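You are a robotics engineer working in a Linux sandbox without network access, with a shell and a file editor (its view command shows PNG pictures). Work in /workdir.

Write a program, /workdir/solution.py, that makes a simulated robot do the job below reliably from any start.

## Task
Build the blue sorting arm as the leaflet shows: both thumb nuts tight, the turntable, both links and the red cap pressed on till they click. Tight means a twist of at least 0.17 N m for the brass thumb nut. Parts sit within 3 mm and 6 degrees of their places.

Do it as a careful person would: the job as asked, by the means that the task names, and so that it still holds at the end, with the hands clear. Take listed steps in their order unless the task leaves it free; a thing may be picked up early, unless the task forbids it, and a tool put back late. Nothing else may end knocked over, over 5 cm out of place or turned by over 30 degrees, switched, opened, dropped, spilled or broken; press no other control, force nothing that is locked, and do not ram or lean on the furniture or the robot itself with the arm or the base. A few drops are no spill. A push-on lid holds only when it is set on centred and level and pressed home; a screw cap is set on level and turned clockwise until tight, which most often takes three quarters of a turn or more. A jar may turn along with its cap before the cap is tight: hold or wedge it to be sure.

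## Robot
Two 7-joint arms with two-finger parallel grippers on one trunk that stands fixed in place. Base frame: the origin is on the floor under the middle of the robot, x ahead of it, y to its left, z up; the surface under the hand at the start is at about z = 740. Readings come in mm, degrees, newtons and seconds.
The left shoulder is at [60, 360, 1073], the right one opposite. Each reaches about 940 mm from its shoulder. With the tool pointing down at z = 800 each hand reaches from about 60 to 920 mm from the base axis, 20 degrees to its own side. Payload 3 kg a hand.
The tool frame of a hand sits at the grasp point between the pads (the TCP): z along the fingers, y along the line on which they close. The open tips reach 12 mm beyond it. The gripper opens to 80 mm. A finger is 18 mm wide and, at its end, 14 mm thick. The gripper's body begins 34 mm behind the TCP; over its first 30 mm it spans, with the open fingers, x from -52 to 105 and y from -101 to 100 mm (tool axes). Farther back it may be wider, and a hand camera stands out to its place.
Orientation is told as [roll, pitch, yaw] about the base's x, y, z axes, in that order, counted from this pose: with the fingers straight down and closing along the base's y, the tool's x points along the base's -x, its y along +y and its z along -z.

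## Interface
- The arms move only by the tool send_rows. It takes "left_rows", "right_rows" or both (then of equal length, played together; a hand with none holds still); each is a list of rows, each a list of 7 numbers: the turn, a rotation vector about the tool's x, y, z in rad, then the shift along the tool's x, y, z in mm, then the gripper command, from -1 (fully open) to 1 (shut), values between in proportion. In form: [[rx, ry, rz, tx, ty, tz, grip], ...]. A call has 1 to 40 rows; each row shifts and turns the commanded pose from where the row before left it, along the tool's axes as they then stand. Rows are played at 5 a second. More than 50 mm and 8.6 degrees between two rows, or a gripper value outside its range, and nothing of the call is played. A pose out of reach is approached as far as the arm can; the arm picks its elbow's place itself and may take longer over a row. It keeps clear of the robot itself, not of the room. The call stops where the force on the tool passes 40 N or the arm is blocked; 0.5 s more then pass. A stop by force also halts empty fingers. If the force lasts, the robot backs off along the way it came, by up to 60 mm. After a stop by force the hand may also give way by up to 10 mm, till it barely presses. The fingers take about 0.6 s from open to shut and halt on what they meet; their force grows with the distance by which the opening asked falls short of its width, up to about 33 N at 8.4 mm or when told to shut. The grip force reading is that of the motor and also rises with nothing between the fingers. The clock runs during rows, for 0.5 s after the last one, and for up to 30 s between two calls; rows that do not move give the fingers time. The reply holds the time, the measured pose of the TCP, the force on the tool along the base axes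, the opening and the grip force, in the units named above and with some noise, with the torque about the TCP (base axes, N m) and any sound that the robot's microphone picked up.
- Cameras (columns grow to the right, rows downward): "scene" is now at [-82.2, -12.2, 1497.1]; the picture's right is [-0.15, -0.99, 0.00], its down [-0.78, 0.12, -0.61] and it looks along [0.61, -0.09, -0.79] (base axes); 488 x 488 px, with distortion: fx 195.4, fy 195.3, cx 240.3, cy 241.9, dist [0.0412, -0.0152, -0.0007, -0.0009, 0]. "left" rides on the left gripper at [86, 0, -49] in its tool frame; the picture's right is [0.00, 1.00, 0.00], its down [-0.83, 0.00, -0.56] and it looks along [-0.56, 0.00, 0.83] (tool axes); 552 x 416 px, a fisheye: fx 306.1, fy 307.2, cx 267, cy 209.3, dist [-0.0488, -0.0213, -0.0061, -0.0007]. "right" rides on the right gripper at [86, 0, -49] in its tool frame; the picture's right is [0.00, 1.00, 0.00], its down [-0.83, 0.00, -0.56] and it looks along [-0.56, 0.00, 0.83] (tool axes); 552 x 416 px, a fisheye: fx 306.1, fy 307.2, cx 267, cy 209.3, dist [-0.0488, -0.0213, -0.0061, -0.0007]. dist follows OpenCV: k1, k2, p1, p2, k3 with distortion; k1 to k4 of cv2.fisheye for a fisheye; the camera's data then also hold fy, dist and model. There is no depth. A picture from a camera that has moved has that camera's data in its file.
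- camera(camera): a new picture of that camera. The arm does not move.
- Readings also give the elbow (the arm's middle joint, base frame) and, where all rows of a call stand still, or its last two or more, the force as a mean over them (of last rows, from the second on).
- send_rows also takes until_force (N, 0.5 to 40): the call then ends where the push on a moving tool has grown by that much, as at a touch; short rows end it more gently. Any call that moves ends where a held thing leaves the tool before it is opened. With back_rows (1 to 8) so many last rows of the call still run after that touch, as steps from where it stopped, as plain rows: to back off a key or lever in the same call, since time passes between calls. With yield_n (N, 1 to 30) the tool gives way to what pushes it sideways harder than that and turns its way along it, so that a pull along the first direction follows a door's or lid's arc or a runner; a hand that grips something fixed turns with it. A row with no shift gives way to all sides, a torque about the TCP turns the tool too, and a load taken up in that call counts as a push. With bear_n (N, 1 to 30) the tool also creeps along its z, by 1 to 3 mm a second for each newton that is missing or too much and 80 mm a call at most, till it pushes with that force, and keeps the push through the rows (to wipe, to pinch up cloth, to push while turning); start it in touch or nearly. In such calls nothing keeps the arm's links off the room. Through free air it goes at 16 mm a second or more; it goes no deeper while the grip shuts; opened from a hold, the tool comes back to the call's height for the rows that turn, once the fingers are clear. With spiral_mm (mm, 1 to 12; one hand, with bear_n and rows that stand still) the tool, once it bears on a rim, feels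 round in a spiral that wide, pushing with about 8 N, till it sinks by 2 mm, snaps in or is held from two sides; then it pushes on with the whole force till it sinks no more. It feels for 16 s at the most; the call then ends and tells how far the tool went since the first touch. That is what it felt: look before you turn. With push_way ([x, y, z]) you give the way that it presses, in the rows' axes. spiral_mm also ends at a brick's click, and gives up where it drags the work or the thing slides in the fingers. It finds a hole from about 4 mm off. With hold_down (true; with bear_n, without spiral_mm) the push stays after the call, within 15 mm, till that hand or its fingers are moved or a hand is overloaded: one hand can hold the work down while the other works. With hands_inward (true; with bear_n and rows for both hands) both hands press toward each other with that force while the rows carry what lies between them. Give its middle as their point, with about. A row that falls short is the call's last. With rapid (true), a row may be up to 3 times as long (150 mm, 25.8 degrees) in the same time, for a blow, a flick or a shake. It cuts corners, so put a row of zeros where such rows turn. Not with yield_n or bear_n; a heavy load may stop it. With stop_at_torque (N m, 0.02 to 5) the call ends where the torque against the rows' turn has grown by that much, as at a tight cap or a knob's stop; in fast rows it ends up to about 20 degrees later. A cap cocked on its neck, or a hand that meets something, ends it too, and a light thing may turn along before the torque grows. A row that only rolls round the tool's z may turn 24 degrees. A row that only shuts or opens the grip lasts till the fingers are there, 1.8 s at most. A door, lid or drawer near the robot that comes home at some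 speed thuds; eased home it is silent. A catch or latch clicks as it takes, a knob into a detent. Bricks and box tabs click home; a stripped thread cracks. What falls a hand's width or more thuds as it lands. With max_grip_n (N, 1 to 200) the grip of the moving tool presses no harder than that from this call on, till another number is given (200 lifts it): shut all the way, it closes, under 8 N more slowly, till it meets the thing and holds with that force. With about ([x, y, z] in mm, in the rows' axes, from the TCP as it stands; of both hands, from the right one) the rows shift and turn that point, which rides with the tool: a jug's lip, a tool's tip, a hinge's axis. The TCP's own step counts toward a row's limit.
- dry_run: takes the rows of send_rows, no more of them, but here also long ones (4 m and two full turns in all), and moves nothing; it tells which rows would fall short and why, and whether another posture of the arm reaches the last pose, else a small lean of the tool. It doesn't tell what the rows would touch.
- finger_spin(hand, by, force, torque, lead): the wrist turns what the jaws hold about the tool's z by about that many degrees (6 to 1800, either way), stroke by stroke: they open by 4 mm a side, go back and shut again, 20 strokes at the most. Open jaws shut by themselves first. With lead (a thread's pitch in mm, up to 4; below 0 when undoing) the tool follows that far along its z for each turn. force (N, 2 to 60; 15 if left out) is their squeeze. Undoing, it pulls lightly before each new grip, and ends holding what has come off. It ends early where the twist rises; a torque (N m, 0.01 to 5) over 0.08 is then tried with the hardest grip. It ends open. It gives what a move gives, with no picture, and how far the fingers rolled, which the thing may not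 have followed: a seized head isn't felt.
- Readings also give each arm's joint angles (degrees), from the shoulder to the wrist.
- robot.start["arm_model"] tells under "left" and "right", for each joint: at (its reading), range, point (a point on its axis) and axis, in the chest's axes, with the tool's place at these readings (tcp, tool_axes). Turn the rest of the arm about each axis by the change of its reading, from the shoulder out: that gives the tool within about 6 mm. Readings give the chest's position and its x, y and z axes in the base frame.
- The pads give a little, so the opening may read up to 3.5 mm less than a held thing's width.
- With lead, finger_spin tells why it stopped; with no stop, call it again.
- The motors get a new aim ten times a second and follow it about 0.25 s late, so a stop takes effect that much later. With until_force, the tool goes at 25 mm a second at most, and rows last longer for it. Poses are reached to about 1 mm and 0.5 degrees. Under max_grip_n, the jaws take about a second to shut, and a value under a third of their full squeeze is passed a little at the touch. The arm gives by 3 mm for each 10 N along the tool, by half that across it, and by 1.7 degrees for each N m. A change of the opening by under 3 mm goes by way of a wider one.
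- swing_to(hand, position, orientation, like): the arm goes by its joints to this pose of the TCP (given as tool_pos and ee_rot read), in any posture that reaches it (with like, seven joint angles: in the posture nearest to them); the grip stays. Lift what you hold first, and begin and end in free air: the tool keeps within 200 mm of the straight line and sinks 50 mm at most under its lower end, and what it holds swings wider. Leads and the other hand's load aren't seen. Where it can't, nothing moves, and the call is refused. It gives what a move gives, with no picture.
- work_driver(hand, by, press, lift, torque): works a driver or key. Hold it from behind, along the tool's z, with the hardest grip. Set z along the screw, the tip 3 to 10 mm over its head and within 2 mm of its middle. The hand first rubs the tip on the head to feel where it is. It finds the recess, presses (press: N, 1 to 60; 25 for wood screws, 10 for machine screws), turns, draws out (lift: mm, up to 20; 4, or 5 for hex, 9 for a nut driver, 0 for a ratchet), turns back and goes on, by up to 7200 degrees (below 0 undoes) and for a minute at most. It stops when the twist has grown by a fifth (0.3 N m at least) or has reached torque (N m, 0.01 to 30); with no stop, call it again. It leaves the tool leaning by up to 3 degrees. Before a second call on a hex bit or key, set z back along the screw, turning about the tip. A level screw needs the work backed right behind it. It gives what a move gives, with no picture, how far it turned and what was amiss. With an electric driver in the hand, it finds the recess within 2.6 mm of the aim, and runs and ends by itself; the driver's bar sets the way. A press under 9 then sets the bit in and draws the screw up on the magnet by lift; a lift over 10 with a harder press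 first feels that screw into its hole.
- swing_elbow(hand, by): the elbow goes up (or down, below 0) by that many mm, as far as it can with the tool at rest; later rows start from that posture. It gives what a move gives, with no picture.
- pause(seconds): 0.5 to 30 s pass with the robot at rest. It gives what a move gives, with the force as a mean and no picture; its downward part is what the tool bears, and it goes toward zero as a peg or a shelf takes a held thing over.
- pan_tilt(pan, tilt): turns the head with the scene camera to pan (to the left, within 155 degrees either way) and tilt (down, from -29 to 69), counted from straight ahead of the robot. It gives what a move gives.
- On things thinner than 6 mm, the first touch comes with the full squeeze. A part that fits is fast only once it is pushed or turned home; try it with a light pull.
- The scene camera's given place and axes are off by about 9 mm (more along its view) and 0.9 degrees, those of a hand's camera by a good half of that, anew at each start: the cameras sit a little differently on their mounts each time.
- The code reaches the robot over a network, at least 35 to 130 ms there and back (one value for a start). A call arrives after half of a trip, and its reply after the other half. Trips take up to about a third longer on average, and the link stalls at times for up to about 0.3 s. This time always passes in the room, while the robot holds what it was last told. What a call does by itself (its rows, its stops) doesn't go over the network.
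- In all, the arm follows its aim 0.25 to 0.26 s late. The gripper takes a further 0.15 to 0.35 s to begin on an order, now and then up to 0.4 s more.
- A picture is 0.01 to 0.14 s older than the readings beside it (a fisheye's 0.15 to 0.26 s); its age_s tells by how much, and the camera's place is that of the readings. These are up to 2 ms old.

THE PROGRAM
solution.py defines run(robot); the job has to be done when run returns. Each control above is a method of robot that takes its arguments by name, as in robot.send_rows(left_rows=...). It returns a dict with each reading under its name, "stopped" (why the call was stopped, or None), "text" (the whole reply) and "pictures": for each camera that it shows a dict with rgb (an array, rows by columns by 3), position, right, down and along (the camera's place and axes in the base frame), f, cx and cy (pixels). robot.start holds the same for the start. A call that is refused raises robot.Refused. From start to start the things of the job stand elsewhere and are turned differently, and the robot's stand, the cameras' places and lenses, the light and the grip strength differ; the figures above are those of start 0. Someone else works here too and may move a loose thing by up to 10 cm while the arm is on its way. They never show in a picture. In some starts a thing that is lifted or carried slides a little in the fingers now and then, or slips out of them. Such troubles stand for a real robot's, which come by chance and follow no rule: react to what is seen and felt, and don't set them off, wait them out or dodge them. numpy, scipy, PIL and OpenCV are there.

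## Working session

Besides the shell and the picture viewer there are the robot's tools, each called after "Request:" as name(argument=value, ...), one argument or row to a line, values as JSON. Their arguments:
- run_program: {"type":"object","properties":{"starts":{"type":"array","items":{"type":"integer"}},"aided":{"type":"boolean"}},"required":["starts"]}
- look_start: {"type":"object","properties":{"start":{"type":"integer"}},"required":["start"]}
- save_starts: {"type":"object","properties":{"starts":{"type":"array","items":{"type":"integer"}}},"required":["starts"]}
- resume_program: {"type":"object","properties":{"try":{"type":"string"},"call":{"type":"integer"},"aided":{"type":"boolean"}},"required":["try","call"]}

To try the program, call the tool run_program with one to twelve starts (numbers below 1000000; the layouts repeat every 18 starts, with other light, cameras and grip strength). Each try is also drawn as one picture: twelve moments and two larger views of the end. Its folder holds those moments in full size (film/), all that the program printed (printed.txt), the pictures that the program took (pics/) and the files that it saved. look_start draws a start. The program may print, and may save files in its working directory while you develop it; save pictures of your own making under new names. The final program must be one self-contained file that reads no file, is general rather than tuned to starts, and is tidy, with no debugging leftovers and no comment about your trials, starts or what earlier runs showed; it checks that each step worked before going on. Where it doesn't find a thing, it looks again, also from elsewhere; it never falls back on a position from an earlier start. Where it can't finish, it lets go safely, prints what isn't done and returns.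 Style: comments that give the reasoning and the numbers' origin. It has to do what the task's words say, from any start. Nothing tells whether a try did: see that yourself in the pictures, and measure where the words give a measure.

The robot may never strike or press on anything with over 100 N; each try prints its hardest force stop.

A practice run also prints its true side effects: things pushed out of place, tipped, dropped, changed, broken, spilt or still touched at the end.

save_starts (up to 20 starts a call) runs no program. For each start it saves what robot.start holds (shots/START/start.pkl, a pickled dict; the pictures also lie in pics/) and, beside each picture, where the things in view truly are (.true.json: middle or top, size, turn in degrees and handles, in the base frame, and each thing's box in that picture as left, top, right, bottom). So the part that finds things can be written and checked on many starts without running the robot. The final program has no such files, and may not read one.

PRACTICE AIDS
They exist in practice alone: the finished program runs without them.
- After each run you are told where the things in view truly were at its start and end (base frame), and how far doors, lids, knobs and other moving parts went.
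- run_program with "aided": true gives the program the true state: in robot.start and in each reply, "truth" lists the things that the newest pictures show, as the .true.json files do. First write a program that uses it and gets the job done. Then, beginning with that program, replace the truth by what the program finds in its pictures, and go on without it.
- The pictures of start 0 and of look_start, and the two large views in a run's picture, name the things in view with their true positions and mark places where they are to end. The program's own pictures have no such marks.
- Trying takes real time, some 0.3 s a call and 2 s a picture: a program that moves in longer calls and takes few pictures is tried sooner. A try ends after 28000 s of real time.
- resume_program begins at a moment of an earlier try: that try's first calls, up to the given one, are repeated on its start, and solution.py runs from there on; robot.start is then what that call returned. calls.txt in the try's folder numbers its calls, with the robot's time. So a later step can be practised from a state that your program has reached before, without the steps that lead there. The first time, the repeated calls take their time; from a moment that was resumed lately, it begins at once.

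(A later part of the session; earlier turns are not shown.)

```bash
cd /workdir && cat src/60_eyes.py src/70_grips.py
```

```text
# --------------------------------------------------------------------------------------------
# Looking
# --------------------------------------------------------------------------------------------

def pointing(place, yaw=0, pitch=0):
    """A tool pose with level fingers; a positive pitch lifts the camera."""
    return shift(place) @ spin(Z, yaw) @ spin(Y, pitch) @ POINTING_DOWN


class Eyes:
    """Takes the hand cameras where they see well, and keeps the room's things up to date."""

    def __init__(self, room):
        self.room = room
        self.active = room.arms[0]   # the arm at work; the other is parked
        self.build_views = []        # the latest pictures of the build

    def use(self, arm):
        self.park(self.room.other(arm))
        self.active = arm

    def park(self, arm):
        """Out to its own side, where it is clear of the other arm and of the view."""
        place = np.array([350, math.copysign(500, arm.chain.shoulder[1]), 1080])
        if not arm.near(pointing(place), 30, 10) and not self.room.travel(arm, pointing(place)):
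            raise Trouble(f'the {arm.side} hand has no clear way out')

    def picture(self, arm):
        rgb = arm.robot.camera(camera=arm.side)['pictures'][arm.side]['rgb']
        hands = [Thing(hand_shape(round(a.opening), a is arm), a.pose) for a in self.room.arms]
        return View(rgb, arm.camera, arm.pose, hands)

    def look(self, arm, points, distance, earlier=(), but=None, turned=0):
        """A picture of the points from about that distance, from another side than the earlier views.

        turned: by how much the hand should also be turned from those views.  None if there is no way.
        """
        room, camera, target = self.room, arm.camera, points.mean(0)
        # The fingers fill the lower third of the picture, so the target is put above the middle.
        spots = [apply(camera.mount, reach * camera.rays(camera.centre + pixel))
                 for pixel in ((0, -55), (-100, -40), (100, -40)) for reach in (distance, 1.35 * distance)]
        turns = [pointing(target, yaw, pitch) for yaw in range(-180, 180, 20) for pitch in (-35, -18, 0, 20)]
        tools = np.array([turn @ shift(-spot) for turn in turns for spot in spots])
        joints, spare = arm.chain.solve(tools)
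        eyes = (tools @ camera.mount)[:, :3, 3]
        cost = (np.degrees(abs(joints - arm.joints)).sum(1) / 200 + np.maximum(20 - spare, 0) / 20
                + 3 * np.log(norm(eyes - target)))
        for view in earlier:
            cost += np.maximum(45 - angle(eyes - target, view.eye - target), 0) / 12
            cost += np.maximum(turned - angle(tools[:, :3, 1], view.tool[:3, 1]), 0) / 20
        best = [i for i in np.argsort(cost) if spare[i] > 3]
        load = arm.part and (arm.part, arm.hold)
        for batch in (np.array(best[i:i + 60]) for i in range(0, len(best), 60)):
            batch = batch[room.gaps(arm, tools[batch], joints[batch], arm.opening, load) > 14]
            for i in batch:
                blocking = [t for t in room.things(but) if t is not room.board]
                blocking += [Thing(hand_shape(round(arm.opening), True), tools[i])]
                other = room.other(arm)
                blocking += [Thing(hand_shape(round(other.opening), False), other.pose)]
                cost[i] += 6 * hidden(points, eyes[i], blocking).mean()
            for i in sorted(batch, key=lambda i: cost[i])[:5]:
                if room.travel(arm, tools[i]):
                    return self.picture(arm)
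        return None

    def close_views(self, points, distance, but=None, count=2):
        """Pictures of the points from different sides, by the arm that is better placed."""
        def effort(arm):
            return abs(norm(points.mean(0) - arm.chain.shoulder) - 500) - 120 * (arm is self.active)

        views = []
        for arm in sorted(self.room.arms, key=effort):
            self.use(arm)
            while len(views) < count and (view := self.look(arm, points, distance, views, but)):
                views.append(view)
            if len(views) == count:
                return views
        raise Trouble('there is no place to look from')

    def overviews(self, arm, places):
        """Pictures from high above the places, with the camera lifted so as to look nearly straight down."""
        self.use(arm)
        views = []
        for x, y in places:
            poses = [pointing((x - back, y, TABLE + 310), 0, pitch) for back, pitch in ((0, 15), (50, 0), (110, -15))]
            if any(self.room.travel(arm, pose) for pose in poses):
                views.append(self.picture(arm))
        return views

    def sweep(self, arm):
        """Overviews of the arm's half of the board and the table beside it."""
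        side = np.sign(arm.chain.shoulder[1])
        return self.overviews(arm, apply(self.room.base.pose, [(-40, 330 * side, 0), (0, 60 * side, 0)])[:, :2])

    def survey(self):
        """Find the base, calibrate both cameras on it, and find the parts."""
        room, views = self.room, []
        for arm in room.arms[::-1]:
            side = np.sign(arm.chain.shoulder[1])
            for place in ((560, 200 * side), (500, 0), (660, 60 * side), (450, 400 * side)):
                if room.base.pose is None:
                    views = self.overviews(arm, [place])
                    room.base.pose = seek_base(views) if views else None
        if room.base.pose is None:
            raise Trouble('the base is not to be found')
        self.follow_base()
        room.leaflet.pose = seek_leaflet(views, room.board.pose)
        close = []
        for arm in room.arms[::-1]:
            views += self.sweep(arm)
            # Views with the hand turned different ways tell the mount's error from the base's place.
            own = []
            while len(own) < 4 and (view := self.look(arm, room.base.marks + Z, 200, own, room.base, 60)):
                own.append(view)
            close += own
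        cameras = [arm.camera for arm in room.arms]
        fit([room.base], views + close, [], (10, 10, 0.3, 0.1, 0.1, 3), (24, 18, 14, 10, 8, 6, 4, 3, 2, 2, 2),
            cameras=cameras)
        if any(agreement(room.base, [v for v in views + close if v.camera is c], [])[0] < 0.6 for c in cameras):
            raise Trouble('the cameras do not agree on the base')
        self.follow_base()
        room.leaflet.pose = seek_leaflet(views, room.board.pose)
        self.build_views = close[-2:]

        racked = [part for part in room.parts if part.rack is not None]
        for part in racked:
            part.pose = room.board.pose @ part.rack
        for part in racked:
            if refine(part, nearest_views(views + close, part.middle, 4), room.things(part), (3, 3, 1, 3, 3, 3)) < 0.5:
                part.pose = None
        doubtful = []
        for part in sorted(room.lost(), key=lambda p: (p.kind.colour == 'steel', -p.shape.radius)):
            _, share, part.pose = self.candidates(part, views + close, room.board.middle, 520)[0]
            if part.pose is not None and share < 0.7:
                doubtful.append(part)
        for part in doubtful:
            self.measure(part)
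        self.find_lost()

    def follow_base(self):
        self.room.board.pose = self.room.racks.pose = self.room.base.pose

    def candidates(self, part, views, middle, reach, floor=None):
        """Poses that the views suggest for a part, as search gives them, the best first."""
        room, known, found = self.room, self.room.things(part), [(-math.inf, 0, None)]
        for place in patches(part.kind, views, known, room.board.pose, middle, reach, floor or TABLE + MAT):
            if not any(share > 0.65 and norm(apply(pose, part.shape.middle) - place) < part.shape.radius
                       for _, share, pose in found):
                found.append(search(part.kind, views, known, place, floor or room.floor(place)))
        return sorted(found, key=lambda f: -f[0])

    def find_lost(self):
        """Look for each lost part where it was last seen, then all over the table."""
        room, wide = self.room, []
        for part in room.lost():
            last = part.last_seen
            if last is not None:
                spot = np.array([*last[:2], TABLE + 20])
                views = self.close_views(spot + 40 * np.vstack([np.eye(3, 3), -np.eye(2, 3)]), 230, count=3)
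                # A part that fell over the build may have come to rest on top of it.
                floors = [None] + [TABLE + h for h in (55, 85, 115) if norm(spot - room.base.middle) < 170]
                found = sorted((f for floor in floors for f in self.candidates(part, views, spot, 200, floor)),
                               key=lambda f: -f[0])
                if self.confirm(part, found):
                    continue
            wide = wide or [view for arm in room.arms for view in self.sweep(arm)]
            part.missing = not self.confirm(part, self.candidates(part, wide, room.board.middle, 600))

    def confirm(self, part, candidates):
        for _, share, pose in candidates[:3]:
            if share > 0.35:
                part.pose = pose
                if self.measure(part):
                    return True
        return False

    def measure(self, part):
        """Take two close pictures of a loose part and fit its pose; False, and the part lost, if it isn't there."""
        room, kind, start = self.room, part.kind, part.pose
        views = self.close_views(part.marks, 130 + part.shape.radius, part)
        known, place, floor = room.things(part), part.middle, max(part.bottom, TABLE)
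        if part.rack is not None:
            racked = room.board.pose @ part.rack
            if np.less(apart(kind.nearest(start, racked), racked, kind.centre), (6, 12)).all():
                part.pose = racked
                if refine(part, views, known, (2, 2, 0.3, 1.5, 1.5, 2), racked) > 0.55:
                    return True
        part.pose = start
        refine(part, views, known, FREE, start)
        share, length = agreement(part, views, known)
        found = [search(kind, views, known, place, floor if floor > TABLE + 25 else room.floor(place))]
        if plausible(kind, part.pose, views, known):
            found.append((merit(share, length), share, part.pose))
        _, share, pose = max(found, key=lambda f: f[0])
        if share < 0.5:
            part.lose(place)
            return False
        # A part that is all but at rest on the floor is taken to be so, unless the pictures object.
        part.pose = kind.levelled(pose)
        part.pose = shift(0, 0, room.floor(part.middle) - part.bottom) @ part.pose
        if np.greater(apart(kind.nearest(part.pose, pose), pose, kind.centre), (3, 9)).any() \
                or refine(part, views, known, (3, 3, 0.05, 0.05, 0.05, 5)) < share - 0.04:
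            part.pose = pose
        part.pose, part.missing = kind.rolled(part.pose), False
        return True

    def check(self, view, part):
        """Just before a grip: are the part and its loose neighbours still where they were measured?"""
        room, measured = self.room, part.pose
        for other in room.parts:
            if other.pose is not None and not other.fitted and norm(other.middle - part.middle) < 170:
                trial, known = Thing(other.shape, other.pose), room.things(other)
                if view.sees(other.marks).mean() > 0.7:
                    fit([trial], [view], known, (3, 3, 0.5, 1, 1, 5), (4, 3, 2))
                    share, length = agreement(trial, [view], known, 1.5)
                    coloured = other.kind.colour != 'steel' and colour_share(other.kind, other.pose, [view], known) > 0.4
                    if length > 60 and share < 0.35 and not coloured:
                        other.lose()
        if room.lost():
            raise Trouble(f'the {room.lost()[0].name} is not where it was')
        trial = Thing(part.shape, measured)
        share = refine(trial, [view], room.things(part), (3, 3, 0.3, 0.5, 0.5, 5))
        distance, turn = apart(part.kind.nearest(trial.pose, measured), measured, part.kind.centre)
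        if share < 0.4 or distance > 2.5 or turn > 5:
            raise Trouble('it has moved since it was measured')

    def measure_build(self, views):
        """Fit the base and all that is on it as one body, since the board slides when pushed."""
        room, built = self.room, self.room.built()
        fit(built, views, [t for t in room.things() if t not in built], (2, 2, 0.1, 0.05, 0.05, 0.7), (4, 3, 2, 2))
        self.follow_base()

    def measure_mates(self, part, views):
        for mate in part.mates:
            fit([mate], views, self.room.things(mate), (1, 1, 0.3, 1, 1, 1), (3, 2, 2))

    def measure_hold(self, arm):
        """See how the part sits in the fingers; where it has slid, the other hand's camera looks too."""
        room, part, gripped = self.room, arm.part, arm.pose @ arm.hold
        views, known = [self.picture(arm)], room.things()
        part.pose = gripped
        share = refine(part, views, known, (1.5, 0.3, 1.5, 1, 3, 1), arm.pose)
        distance, turn = apart(part.kind.nearest(part.pose, gripped), gripped, part.kind.centre)
        if share < 0.5 or distance > 2 or turn > 3:
            other = room.other(arm)
            second = self.look(other, part.marks, 170 + part.shape.radius)
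            self.park(other)
            found = []
            for turn in (0, -12, 12, -25, 25):
                part.pose = spin(arm.pose[:3, 1], turn, arm.pose[:3, 3]) @ gripped
                share = refine(part, views + [second] * bool(second), known, (8, 0.5, 8, 2, 15, 2), arm.pose, 5)
                found.append((share - abs(turn) / 1000, part.pose))
            share, part.pose = max(found, key=lambda f: f[0])
        if share < 0.4:
            part.pose = gripped
        arm.hold = inv(arm.pose) @ part.pose
        views[0].hands.append(Thing(part.shape, part.pose))
        return views[0]

    def verify(self, part, raised=0):
        """Look whether a part sits in its place, or so many mm above it; one that doesn't counts as loose again."""
        room, kind = self.room, part.kind
        part.fitted = False
        views = self.build_views = self.close_views(part.marks, 140 + part.shape.radius, part)
        self.measure_build(views)
        self.measure_mates(part, views)
        part.pose = goal = room.goal(part, raised)
        if refine(part, views, room.things(part), (2.5, 2.5, 2.5, 3, 3, 3), goal) < 0.45:
            part.lose(apply(goal, part.shape.middle))
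        else:
            part.pose = kind.nearest(part.pose, goal)
            # The task allows 3 mm and 6 degrees.
            part.fitted = bool(np.less(apart(part.pose, goal, kind.centre), (2.5, 5.5)).all())
        return part.fitted
# --------------------------------------------------------------------------------------------
# Choosing a grip
# --------------------------------------------------------------------------------------------

BACK = 56.0    # drawn back by this, the fingertips are 10 mm clear of anything that fits before the palm
SPARE = 8.0    # by how much the fingers open wider than the part


class Grips:
    """Ways to hold a part: tool poses in the part's axes, with the width held and a cost."""

    def __init__(self, tools, widths, costs):
        self.tools, self.widths, self.costs = np.array(tools), np.array(widths, float), np.array(costs, float)

    def facing_down(self, poses):
        """Those that can come from above when the part is in one of the poses."""
        kept = (poses[:, 2, :3] @ self.tools[:, :3, 2].T < -0.24).any(0)
        return Grips(self.tools[kept], self.widths[kept], self.costs[kept])


@functools.lru_cache(maxsize=None)
def all_grips(kind):
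    """Each of the kind's holds, from every 15 degrees round its closing axis, with the pads more or less on it."""
    offsets = np.array(list(itertools.product((0, -3, 3, -5.5, 5.5, -8, 8), [0], (0, 2, 4, 6, 8, 10, 11.5))))
    plane = np.array(list(itertools.product(np.arange(-20.5, 21), [0], np.arange(-20.5, 21))))
    found = []
    for point, axis, width, cost in kind.holds:
        first = shift(point) @ align(Y, axis)
        faces = [kind.shape.inside(apply(first, plane + k * (width / 2 - 0.9) * Y)) for k in BOTH]
        contact = apply(first, plane[faces[0] & faces[1]])   # square millimetres where both pads would bear
        for turn, over in itertools.product(range(0, 360, 15), (0, 180)):
            tool = first @ spin(Y, turn) @ spin(Z, over)
            local = apply(inv(tool), contact) + offsets[:, None]
            areas = ((abs(local[..., 0]) < 9) & (abs(local[..., 2] - 0.5) < 11.5)).sum(1)
            found += [(tool @ shift(-offset), width, cost + 40 / (area + 5) + abs(offset) @ (0.22, 0, 0.07))
                      for offset, area in zip(offsets, areas) if area >= 10]
    return Grips(*zip(*found))


class Station:
    """A place where the part is taken or set down, in any of some poses, with the cost of each grip there.

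    out: the way the part goes from there, or comes.  Costs are first guessed from the tool's tilt,
    and only the promising ones are worked out.  A grip that is already taken is judged less strictly.
    """

    def __init__(self, room, arm, part, grips, poses, out, taking=False):
        self.room, self.arm, self.part, self.grips, self.out, self.taking = room, arm, part, grips, out, taking
        self.poses, self.slack = poses, 2.0 * (arm.part is part)
        self.tools = poses[:, None] @ grips.tools
        tilts = angle(self.tools[..., :3, 2], -Z)
        self.costs = np.where(tilts < 76 + 5 * self.slack, tilts / (40 if taking else 20), np.inf)
        for tool in arm.shunned:
            self.costs += 1.5 * ((self.tools[..., :3, :3] * tool[:3, :3]).sum((2, 3)) > 2.85) \
                * (norm(self.tools[..., :3, 3] - tool[:3, 3]) < 12)
        floor = min(Thing(part.shape, poses[0]).bottom, TABLE + MAT)
        lowest = (self.tools[..., 2, :3] @ hand_corners(hand_boxes(0, 20)).T).min(-1) + self.tools[..., 2, 3]
        self.costs[lowest < floor + 0.3 - self.slack] = np.inf
        self.known = np.isinf(self.costs)
        self.points = room.cloud(poses[:, :3, 3], 190 + 2 * part.shape.radius, part)

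    def work_out(self, columns):
        rows, columns = np.nonzero(~self.known & np.isin(np.arange(self.known.shape[1]), columns))
        self.known[rows, columns] = True
        for width in np.unique(self.grips.widths[columns]):
            which = self.grips.widths[columns] == width
            cells = rows[which], columns[which]
            self.costs[cells] += self.cost(self.tools[cells], self.grips.tools[cells[1]], width)

    def cost(self, tools, grips, width):
        """The price of narrow gaps and of joints near their limits; infinite where the hand doesn't fit or reach."""
        room, chain = self.room, self.arm.chain
        costs, left = np.zeros(len(tools)), np.arange(len(tools))

        def charge(test, least, ample, price):
            nonlocal left
            if len(left):
                margin = test(left) + self.slack
                costs[left] += np.where(margin < least, np.inf, price * np.maximum(1 - margin / ample, 0))
                left = left[margin >= least]

        opened, shut = hand_boxes(width, width + SPARE, BACK), hand_boxes(width, width)
        points = self.points[norm(self.points - tools[:, :3, 3].mean(0)) < 200 + np.ptp(tools[:, :3, 3], axis=0).max()]
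        charge(lambda i: room.corner_gap(tools[i], hand_corners(opened)), 0.3, 2, 0.4)
        if self.taking:   # all of the part but the faces that are held
            charge(lambda i: hand_gap(grips[i], hand_boxes(width + 6, width + SPARE, BACK), self.part.shape.cloud), 1.2, 3, 1)
        charge(lambda i: hand_gap(tools[i], opened, points), 1.0, 6, 2)
        for share in (0.4, 1):
            charge(lambda i: hand_gap(shift(share * self.out) @ tools[i], shut, points), 1.0, 4, 1)
        joints = np.zeros((len(tools), 7))

        def reach(i):
            joints[i], spare = chain.solve(tools[i])
            ends = (tools[i] @ shift(-BACK * Z), shift(self.out) @ tools[i])
            return np.min([spare] + [chain.solve(end, joints[i])[1] for end in ends], 0)

        charge(reach, 4, 25, 2)
        charge(lambda i: room.link_gap(self.arm, joints[i], alone=True), 8, 25, 1)
        return costs + 0.6 * ((joints[:, 6] - chain.middle[6]) / chain.span[6]) ** 2

    def best(self, column):
        """The tool's pose and the part's for a grip."""
        row = self.costs[:, column].argmin()
        return self.tools[row, column], self.poses[row]


def best_grip(grips, stations, limit=math.inf):
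    """The total cost and number of a grip within 0.5 of the cheapest, or None if there is none under the limit."""
    columns = np.arange(len(grips.costs))
    while True:
        totals = grips.costs + sum(s.costs.min(0) for s in stations)
        settled = np.all([s.known[s.costs.argmin(0), columns] for s in stations], 0)
        done, open_ = np.where(settled, totals, np.inf), np.where(settled, np.inf, totals)
        if open_.min() >= min(done.min() - 0.5, limit):
            return (done.min(), done.argmin()) if done.min() < limit else None
        batch = np.argsort(open_)[:60]
        for station in stations:
            batch = batch[np.isfinite(open_[batch] + sum(s.costs[:, batch].min(0) for s in stations))]
            station.work_out(batch)
```

```bash
cd /workdir && cat src/75_plan.py src/80_job.py; cat dev/log.py
```

```text
# --------------------------------------------------------------------------------------------
# Planning a carry
# --------------------------------------------------------------------------------------------

HOVER = 26.0   # room under a carried part when it is looked at, enough for one that has slid in the fingers


class Berth:
    """Where a part is to be put: its poses there, the way in, and for how far it is guided."""

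    def __init__(self, poses, way=-Z, lead=0, cost=0, final=False):
        self.poses, self.way, self.lead, self.cost, self.final = np.array(poses), way, lead, cost, final

    def station(self, room, arm, part, grips):
        return Station(room, arm, part, grips, self.poses, -self.way * (self.lead + HOVER))


class Planner:
    def __init__(self, room):
        self.room = room

    def home(self, part):
        goal = self.room.goal(part, part.thread)
        return Berth(goal @ part.kind.alike, goal[:3, :3] @ part.place[:3, :3].T @ part.way,
                     part.lead - part.thread, final=True)

    def spots(self, part):
        """Free places on the board: roomy ones first, then near ones."""
        room, radius = self.room, part.shape.radius
        grid = np.array(list(itertools.product(np.arange(BOARD.low[0], BOARD.high[0], 10),
                                               np.arange(BOARD.low[1], BOARD.high[1], 10), [0])))
        grid = grid[(abs(grid - BOARD.middle) < (BOARD.high - BOARD.low) / 2 - 0.7 * radius - 8)[:, :2].all(1)]
        grid = apply(room.board.pose, grid)
        grid = grid[room.slab_gap(grid + 4 * Z, False) > 3]
        points = room.cloud(grid, 200, part)
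        free = cKDTree(points[points[:, 2] > TABLE + MAT + 1, :2]).query(grid[:, :2])[0] - radius
        worth = np.where(free > 10, np.minimum(free, 80) - 0.06 * norm(grid - part.middle), -np.inf)
        for _ in range(3):
            if np.isfinite(worth.max()):
                spot = grid[worth.argmax()]
                worth[norm(grid - spot) < 90] = -np.inf
                yield spot

    def stopovers(self, part, steepest):
        """Places to set a part down with its axis at most so far from upright.

        The hand can't tilt far near the table, so a part may be let go leaning, as long as it falls back.
        """
        kind = part.kind
        if part.rack is not None:
            yield Berth(self.room.board.pose @ part.rack @ kind.alike, lead=20, cost=1)
        yaws = np.array([spin(Z, yaw) for yaw in range(0, 360, 30)])
        for i, spot in enumerate(self.spots(part)):
            for rest in kind.rests:
                if kind.steepness(rest) <= steepest:
                    corners, height = apply(rest, kind.shape.corners), apply(rest, kind.centre)[2]
                    leans = [(X, 0)]
                    for toward in (X, -X, Y, -Y):
                        tipping = math.degrees(math.atan((corners[corners[:, 2] < 0.5] @ toward).max() / height))
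                        leans += [(np.cross(Z, toward), lean) for lean in (8, 16, 24) if lean < 0.7 * tipping]
                    for axis, lean in leans:
                        poses = shift(spot) @ yaws @ kind.grounded(spin(axis, lean) @ rest)
                        cost = 0.3 * i + lean / 8 + kind.steepness(rest) / 20
                        # The next grip leans toward the part's top; the wrist does that best sideways.
                        yield Berth(poses[abs(poses[:, 0, 2]) < 0.52], cost=cost)

    def carry(self, part, berths, limit=math.inf):
        """The cheapest (arm, tool pose, part's pose as that grip takes it, width, berth), or None."""
        room, plan, poses = self.room, None, part.pose @ part.kind.alike
        grips = all_grips(part.kind).facing_down(poses)
        berths = sorted(berths, key=lambda berth: berth.cost)
        for arm in sorted(room.arms, key=lambda arm: norm(part.middle - arm.chain.shoulder)):
            taking = Station(room, arm, part, grips, poses, (HOVER + 20) * Z, taking=True)
            for berth in berths:
                if berth.cost + (grips.costs + taking.costs.min(0)).min() < limit:
                    found = best_grip(grips, [taking, berth.station(room, arm, part, grips)], limit - berth.cost)
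                    if found:
                        limit = found[0] + berth.cost - 0.3
                        plan = arm, *taking.best(found[1]), grips.widths[found[1]], berth
        return plan

    def next_carry(self, part):
        """Straight home if a fair grip allows it; else to a place where it stands more upright, or more freely."""
        steepness = part.kind.steepness(part.pose)
        return (self.carry(part, [self.home(part)], 9) or self.carry(part, self.stopovers(part, steepness - 35))
                or self.carry(part, [self.home(part)]) or self.carry(part, self.stopovers(part, steepness + 10)))

    def held(self, arm, berths):
        """The cheapest (berth, part's pose there) for the part in the fingers, or None."""
        grips, plan, limit = Grips([inv(arm.hold)], [round(arm.held_width + 0.5)], [0]), None, math.inf
        for berth in berths:
            station = berth.station(self.room, arm, arm.part, grips)
            if found := best_grip(grips, [station], limit - berth.cost):
                limit, plan = found[0] + berth.cost, (berth, station.best(0)[1])
        return plan
# --------------------------------------------------------------------------------------------
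# The job
# --------------------------------------------------------------------------------------------

TIGHT = 0.25   # N m: half as much again as the 0.17 that the task asks for
PITCH = 1.0    # the nuts go down by 1 mm a turn


class Job:
    def __init__(self, robot):
        self.room = Room([Arm(robot, side) for side in ('left', 'right')])
        self.eyes, self.planner = Eyes(self.room), Planner(self.room)

    def go(self, arm, pose):
        self.eyes.use(arm)
        if not self.room.travel(arm, pose):
            raise Trouble(f'the {arm.side} hand has no clear way there')

    def reach_for(self, arm, part, tool, width):
        """Bring the open fingers round a part, looking once more on the way."""
        arm.shunned.append(tool)
        arm.asked = width + SPARE
        self.go(arm, tool @ shift(-BACK * Z))
        try:
            self.eyes.check(self.eyes.picture(arm), part)
        except Trouble:
            arm.shunned.pop()
            raise
        arm.glide(tool @ shift(-4 * Z), 5, until_force=4)
        if not arm.stopped:
            arm.settle(tool @ shift(-4 * Z), 1.0)
            arm.glide(tool, 2, until_force=4)
        if not arm.near(tool, 3, 3):
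            arm.glide(arm.aim @ shift(-BACK * Z))
            raise Trouble('the fingers met something on their way to it')
        arm.shunned.pop()

    def take(self, arm, part, tool, pose, width):
        self.reach_for(arm, part, tool, width)
        arm.open(0)
        arm.send(still=2)
        # By the task, the opening may read up to 3.5 mm less than the width held.
        if not max(width - 4, 2) < arm.opening < width + 2:
            arm.shunned.append(tool)
            self.let_go(arm, width)
            raise Trouble(f'the fingers did not close on its {width:.0f} mm')
        # The pads have centred and squared it; the hand's miss remains along them.
        miss = untwist(inv(arm.pose) @ tool) * (1, 0, 1, 0, 1, 0)
        arm.part, arm.hold, arm.held_width = part, twist(miss) @ inv(tool) @ pose, arm.opening
        part.fitted = False
        arm.glide(shift((HOVER + 20) * Z) @ arm.aim, 5, until_force=12)
        if arm.stopped:
            arm.send(still=3)
            arm.shunned.append(tool)
            self.let_go(arm, width)
            raise Trouble('it is caught on something')

    def let_go(self, arm, width):
        if arm.part:
            arm.part.pose, arm.part = arm.pose @ arm.hold, None
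        arm.open(width + SPARE)
        arm.send(still=1)
        arm.glide(arm.aim @ shift(-BACK * Z))

    def bring(self, arm, berths):
        """Carry the held part to just before a berth and look at it there; returns the berth and its pose in it."""
        for _ in range(3):
            plan = self.planner.held(arm, berths)
            if not plan:
                break
            berth, pose = plan
            hover = shift(-berth.way * (berth.lead + HOVER)) @ pose
            self.go(arm, hover @ inv(arm.hold))
            view = self.eyes.measure_hold(arm)
            if np.less(apart(arm.pose @ arm.hold, hover), (5, 5)).all():
                if berth.final:
                    self.eyes.measure_mates(arm.part, self.eyes.build_views + [view])
                return berth, pose
        raise Trouble('the hand can not bring it there as it is held')

    def seat(self, arm, entry, home):
        """Feel the held part along the way between two of its poses; True once it is within 2 mm of the end."""
        entry, home = (pose @ inv(arm.hold) for pose in (entry, home))
        way = unit(home[:3, 3] - entry[:3, 3])

        def short():
            return (home[:3, 3] - arm.pose[:3, 3]) @ way

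        arm.clicked = False
        arm.glide(entry, 5, until_force=4)
        if not arm.stopped:
            arm.settle(entry)
        for _ in range(4):
            arm.glide(shift(way * (short() + 2)) @ arm.aim, 2, until_force=3)
            before = short()
            if arm.clicked or before < 1.5:
                break
            # A plain push first: a spiral drags the work about when the part is already in its slot.
            arm.bear(way, 6)
            if short() > max(before - 1.5, 2) and not arm.clicked:
                arm.bear(way, 6, spiral_mm=3)
            if short() > before - 1.5 or short() < 1.5:
                break
        if arm.part.clicks and short() < 5:
            for force in (8, 13):
                if not arm.clicked:
                    arm.bear(way, force)
        return arm.clicked or short() < 2

    def put(self, arm, berths):
        """Put the held part in a berth and let go; True if that was its final place."""
        part, room = arm.part, self.room
        for _ in range(3):
            berth, pose = self.bring(arm, berths)
            entry = shift(-berth.way * (berth.lead + 3)) @ pose
            if berth.final:
                entry, pose = (part.kind.nearest(room.goal(part, back), pose) for back in (part.lead + 3, part.thread))
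            if self.seat(arm, entry, pose) and (arm.clicked or not (berth.final and part.clicks)):
                self.let_go(arm, arm.held_width + 0.5)
                return berth.final
            arm.glide(shift(entry[:3, 3] - berth.way * HOVER - (arm.aim @ arm.hold)[:3, 3]) @ arm.aim, 4)
        raise Trouble('it does not go in')

    def tighten(self, nut):
        """Screw a nut down from straight above, with the fingertips 2 mm short of its underside."""
        room = self.room
        grips = Grips([shift(0, 0, 14.2) @ POINTING_DOWN], [24.5], [0])
        nut.pose = shift(0, 0, nut.pose[2, 3] - room.goal(nut)[2, 3]) @ room.goal(nut)
        stations = [Station(room, arm, nut, grips, nut.pose @ NUT.alike, HOVER * Z) for arm in room.arms]
        found = [(best[0] - 0.5 * (s.arm is self.eyes.active), s) for s in stations if (best := best_grip(grips, [s]))]
        if not found:
            raise Trouble('no hand reaches it from straight above')
        station = min(found, key=lambda f: f[0])[1]
        arm = station.arm
        self.reach_for(arm, nut, station.best(0)[0], 24.5)
        arm.settle(station.best(0)[0])
        # Fingers that roll without taking the nut along must not run down onto the clamp plate.
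        lowest = room.goal(nut)[2, 3] + 12.5
        while (turns := (arm.pose[2, 3] - lowest) / PITCH) > 0.3:
            arm.read(arm.robot.finger_spin(hand=arm.side, by=min(360 * turns, 1080), torque=TIGHT, lead=PITCH))
            arm.aim, arm.asked = arm.pose, arm.opening
            if arm.stopped:
                break
        tight = 'torque asked for' in arm.stopped
        arm.glide(arm.aim @ shift(-BACK * Z))
        if not tight:
            raise Trouble('it did not come tight')

    def attempt(self, part):
        """One carry of the part, to its place or to a stopover."""
        eyes, planner = self.eyes, self.planner
        for arm in self.room.arms:
            if arm.part:
                self.put(arm, list(planner.stopovers(arm.part, 180)))
        part.missing = False
        eyes.find_lost()
        if part.pose is None or not eyes.measure(part):
            raise Trouble('it is not to be seen')
        if not (part.thread and self.on_stud(part)):
            plan = planner.next_carry(part)
            if not plan:
                raise Trouble('there is no grip on it')
            arm, tool, pose, width, berth = plan
            self.take(arm, part, tool, pose, width)
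            if not self.put(arm, [berth]):
                return
            if not eyes.verify(part, part.thread):
                raise Trouble('it does not sit in its place')
        if part.thread:
            part.fitted = False
            self.tighten(part)
            if not eyes.verify(part):
                raise Trouble('it is tight, but not down on the clamp plate')

    def on_stud(self, nut):
        off = apply(inv(self.room.goal(nut)), nut.pose[:3, 3])
        return norm(off[:2]) < 2.5 and off[2] < nut.thread + 2.5 and nut.kind.steepness(nut.pose) < 15

    def build(self, part):
        for _ in range(8):
            try:
                self.attempt(part)
            except Trouble as trouble:
                print(f'{part.name}: {trouble}')
            if part.fitted:
                for arm in self.room.arms:
                    arm.shunned.clear()
                return True
        return False

    def finish(self):
        """Set down what is still held, and take both hands clear."""
        for arm in self.room.arms:
            try:
                if arm.part:
                    self.put(arm, list(self.planner.stopovers(arm.part, 180)))
                self.eyes.park(arm)
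            except Trouble as trouble:
                print(f'while clearing up: {trouble}')


def run(robot):
    job = Job(robot)
    try:
        job.eyes.survey()
        for part in job.room.parts:
            if not job.build(part):
                break
    except Trouble as trouble:
        print(trouble)
    job.finish()
    left = [part.name for part in job.room.parts if not part.fitted]
    print('Not done: ' + ', '.join(left) if left else 'The sorting arm is built.')
# ---- dev tail: logging and saving of views
import pickle, time, os, traceback, builtins
LOG = open('log.txt', 'w')
CLOCK = [0.0]; TRUTH = [None]
np.set_printoptions(suppress=True, linewidth=200, precision=1)
def log(*a):
    builtins.print(f'[{CLOCK[0]:6.1f}]', *a, file=LOG, flush=True)
def print(*a):
    log('PRINT', *a); builtins.print(*a)
def p6(T):
    return None if T is None else np.r_[T[:3, 3], Rotation.from_matrix(T[:3, :3]).as_euler('xyz', degrees=True)].round(1)
def d6(T):
    return untwist(T) * np.repeat([1, 180 / math.pi], 3)
SHOTS = []
class Tap:
    def __init__(s, r): s.r = r; s.start = r.start; s.Refused = r.Refused; s.last = None; s.n = 0
    def __getattr__(s, k):
        f = getattr(s.r, k)
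        def g(**kw):
            s.n += 1
            out = f(**kw)
            if k == 'camera': s.last = out
            CLOCK[0] = out.get('clock', CLOCK[0])
            if out.get('truth'): TRUTH[0] = out['truth']
            side = kw.get('hand') or ('left' if 'left_rows' in kw else 'right')
            opts = {a: b for a, b in kw.items() if a in ('until_force', 'bear_n', 'spiral_mm', 'yield_n', 'by')}
            if k != 'dry_run' and k != 'camera' and (out.get('stopped') or out.get('heard') or 'bear_n' in opts or 'by' in opts):
                log(f'      #{s.n}', opts, np.array(out[side + '_tool_pos']), 'F', np.array(out[side + '_force']), 'o', out[side + '_opening'],
                    str(out.get('stopped') or '').replace('the force on the tool changed by as much as was asked', 'touch')[:70].split(';')[0], 'HEARD ' + str(out['heard']) if out.get('heard') else '',
                    out.get('fingers rolled', ''))
            if k == 'dry_run' and 'every row' not in out['text']: log('      dry', out['text'][:150])
            return out
        return g
WORDS = {'large servo': 'large servo', 'clamp plate': 'clamp', 'thumb nut': 'nut', 'turntable': 'turntable', 'side plate': 'side', 'small servo': 'small', 'bridge': 'bridge', 'link': 'link', 'electromagnet': 'electro', 'wooden head': 'head', 'forearm': 'forearm', 'red cap': 'cap'}
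def true(part, pose=None):
    pose = part.pose if pose is None else pose
    ts = [t for t in TRUTH[0] or [] if WORDS[part.kind.name] in t['name']]
    if not ts or pose is None: return ''
    m = apply(pose, part.shape.middle); t = min(ts, key=lambda t: norm(m - t['centre']))
    return f"err {m - t['centre']} tilt {angle(pose[:3, 2], Z):.0f}/{t['tilt']} yaw {bearing(pose[:3, 0]):.0f}/{t['yaw'] + 90:.0f}"
def wrap(cls, name, before=None, after=None):
    f = getattr(cls, name)
    def g(self, *a, **k):
        if before: before(self, *a, **k)
        out = f(self, *a, **k)
        if after: after(out, self, *a, **k)
        return out
    setattr(cls, name, g)
def shot(v, self, arm):
    r = arm.robot.last; v.number = len(SHOTS)
    SHOTS.append(dict(side=arm.side, call=arm.robot.n, tool=arm.pose, given=arm.camera.given, mount=arm.camera.mount, truth=r.get('truth'), tag=traceback.extract_stack()[-3].name + '/' + traceback.extract_stack()[-5].name,
                      pic={k: x for k, x in r['pictures'][arm.side].items() if k != 'rgb'}, arms=[(a.opening, a.pose) for a in self.room.arms], holds=[a.part and a.hold for a in self.room.arms],
                      poses=[t.pose for t in (self.room.base, self.room.board, self.room.racks, self.room.leaflet, *self.room.parts)]))
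    pickle.dump(SHOTS, open('shots.pkl', 'wb'))
wrap(Eyes, 'picture', None, shot)
SHARES = []
_refine = refine
def refine(*a, **k):
    SHARES.append(_refine(*a, **k)); return SHARES[-1]
def surveyed(out, self):
    log('base', p6(self.room.base.pose), 'leaflet', p6(inv(self.room.base.pose) @ self.room.leaflet.pose))
    for p in self.room.parts:
        if p.rack is None or p.pose is None or p.kind is FOREARM: log('  ', p.name, p6(p.pose))
wrap(Eyes, 'survey', None, surveyed)
wrap(Eyes, 'measure', None, lambda out, s, p: log(f'  measure v{len(SHOTS) - 1}', p.name, out, f'{SHARES[-1]:.2f}', p6(p.pose), true(p)))
wrap(Eyes, 'verify', None, lambda out, s, p, raised=0: log(f'  verify v{len(SHOTS) - 1}', out, f'{SHARES[-1]:.2f}', p.pose is not None and d6(inv(s.room.base.pose @ p.place) @ p.pose), true(p), 'base', p6(s.room.base.pose)[[0, 1, 5]]))
H = [None]
wrap(Eyes, 'measure_hold', lambda s, a: H.__setitem__(0, a.hold), lambda out, s, a: log(f'  hold v{len(SHOTS) - 1}', f'{SHARES[-1]:.2f}', 'change', np.r_[apply(a.hold, a.part.kind.centre) - apply(H[0], a.part.kind.centre), d6(a.hold @ inv(H[0]))[3:]], true(a.part)))
wrap(Eyes, 'find_lost', lambda s: s.room.lost() and log('  find', [(p.name, p.last_seen) for p in s.room.lost()]))
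wrap(Job, 'build', lambda s, p: log('==', p.name))
wrap(Job, 'take', lambda s, a, p, tool, pose, w: log('  take', a.side, 'w', w, 'tcp', (inv(pose) @ tool)[:3, 3], 'tilt %.0f yaw %.0f' % (angle(tool[:3, 2], -Z), bearing(-tool[:3, 0]))),
     lambda out, s, a, p, tool, pose, w: log('  taken o', a.opening, 'miss', d6(a.hold @ inv(inv(tool) @ pose))))
S = [None]
def seat0(s, a, entry, home): S[0] = home; log('  seat at', p6(home), 'tilt %.0f' % angle(a.pose[:3, 2], -Z))
wrap(Job, 'seat', seat0, lambda out, s, a, entry, home: log('  seated', out, 'click' if a.clicked else '', d6(inv(home) @ a.pose @ a.hold)))
_play = Arm.play
def play(self, poses, **options):
    _play(self, poses, **options)
    d = apart(self.pose, self.aim)
    if not options and (d[0] > 8 or d[1] > 4) and len(poses) < 40: log('      lag', self.side, len(poses), np.round(d, 1), np.degrees(self.joints).round())
Arm.play = play
_run = run
def run(robot):
    try: _run(Tap(robot))
    except Exception:
        log(traceback.format_exc()); builtins.print(traceback.format_exc()[-600:])
    log('end, cpu', round(time.process_time()), 'pictures', len(SHOTS))
```

```bash
cd /workdir; ls dev runs | head -120
```

```text
dev:
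b1.py
b2.py
base.py
brief.py
c1.py
c2.py
c3.py
c4.py
cam.py
collect.py
data.py
e1.py
f1.py
f2.py
f3.py
f4.py
f5.py
fake.py
geo.py
j1.py
l1.py
l2.py
log.py
m1.pkl
m1.py
m2.pkl
m2.py
m3.py
off.py
p1.py
p2.py
put.py
resume.py
s1.py
scan.py
sheet.py
sol.py
t1.py
t2.py
t3.py
t4.py
t5.py
w1.py
w2.py
x1.py
x2.py
xbase.py
z1.py

runs:
002_start1
003_start0
004_start0
005_start1
006_start1
007_start18
007_start20
007_start21
007_start22
007_start23
007_start24
007_start25
007_start26
008_start1
009_start1
010_start1
011_start1
012_start1
013_start1
014_start1
015_start1
016_start19
017_start36
017_start38
017_start40
017_start41
017_start43
017_start46
017_start47
017_start48
017_start52
017_start53
018_start19
018_start20
018_start26
019_start19
020_start18
020_start21
020_start22
020_start23
020_start24
020_start25
020_start27
020_start28
020_start32
020_start33
020_start34
020_start35
021_start23
021_start25
021_start28
021_start34
022_start18
023_start18
024_start18
025_start35
026_start35
```

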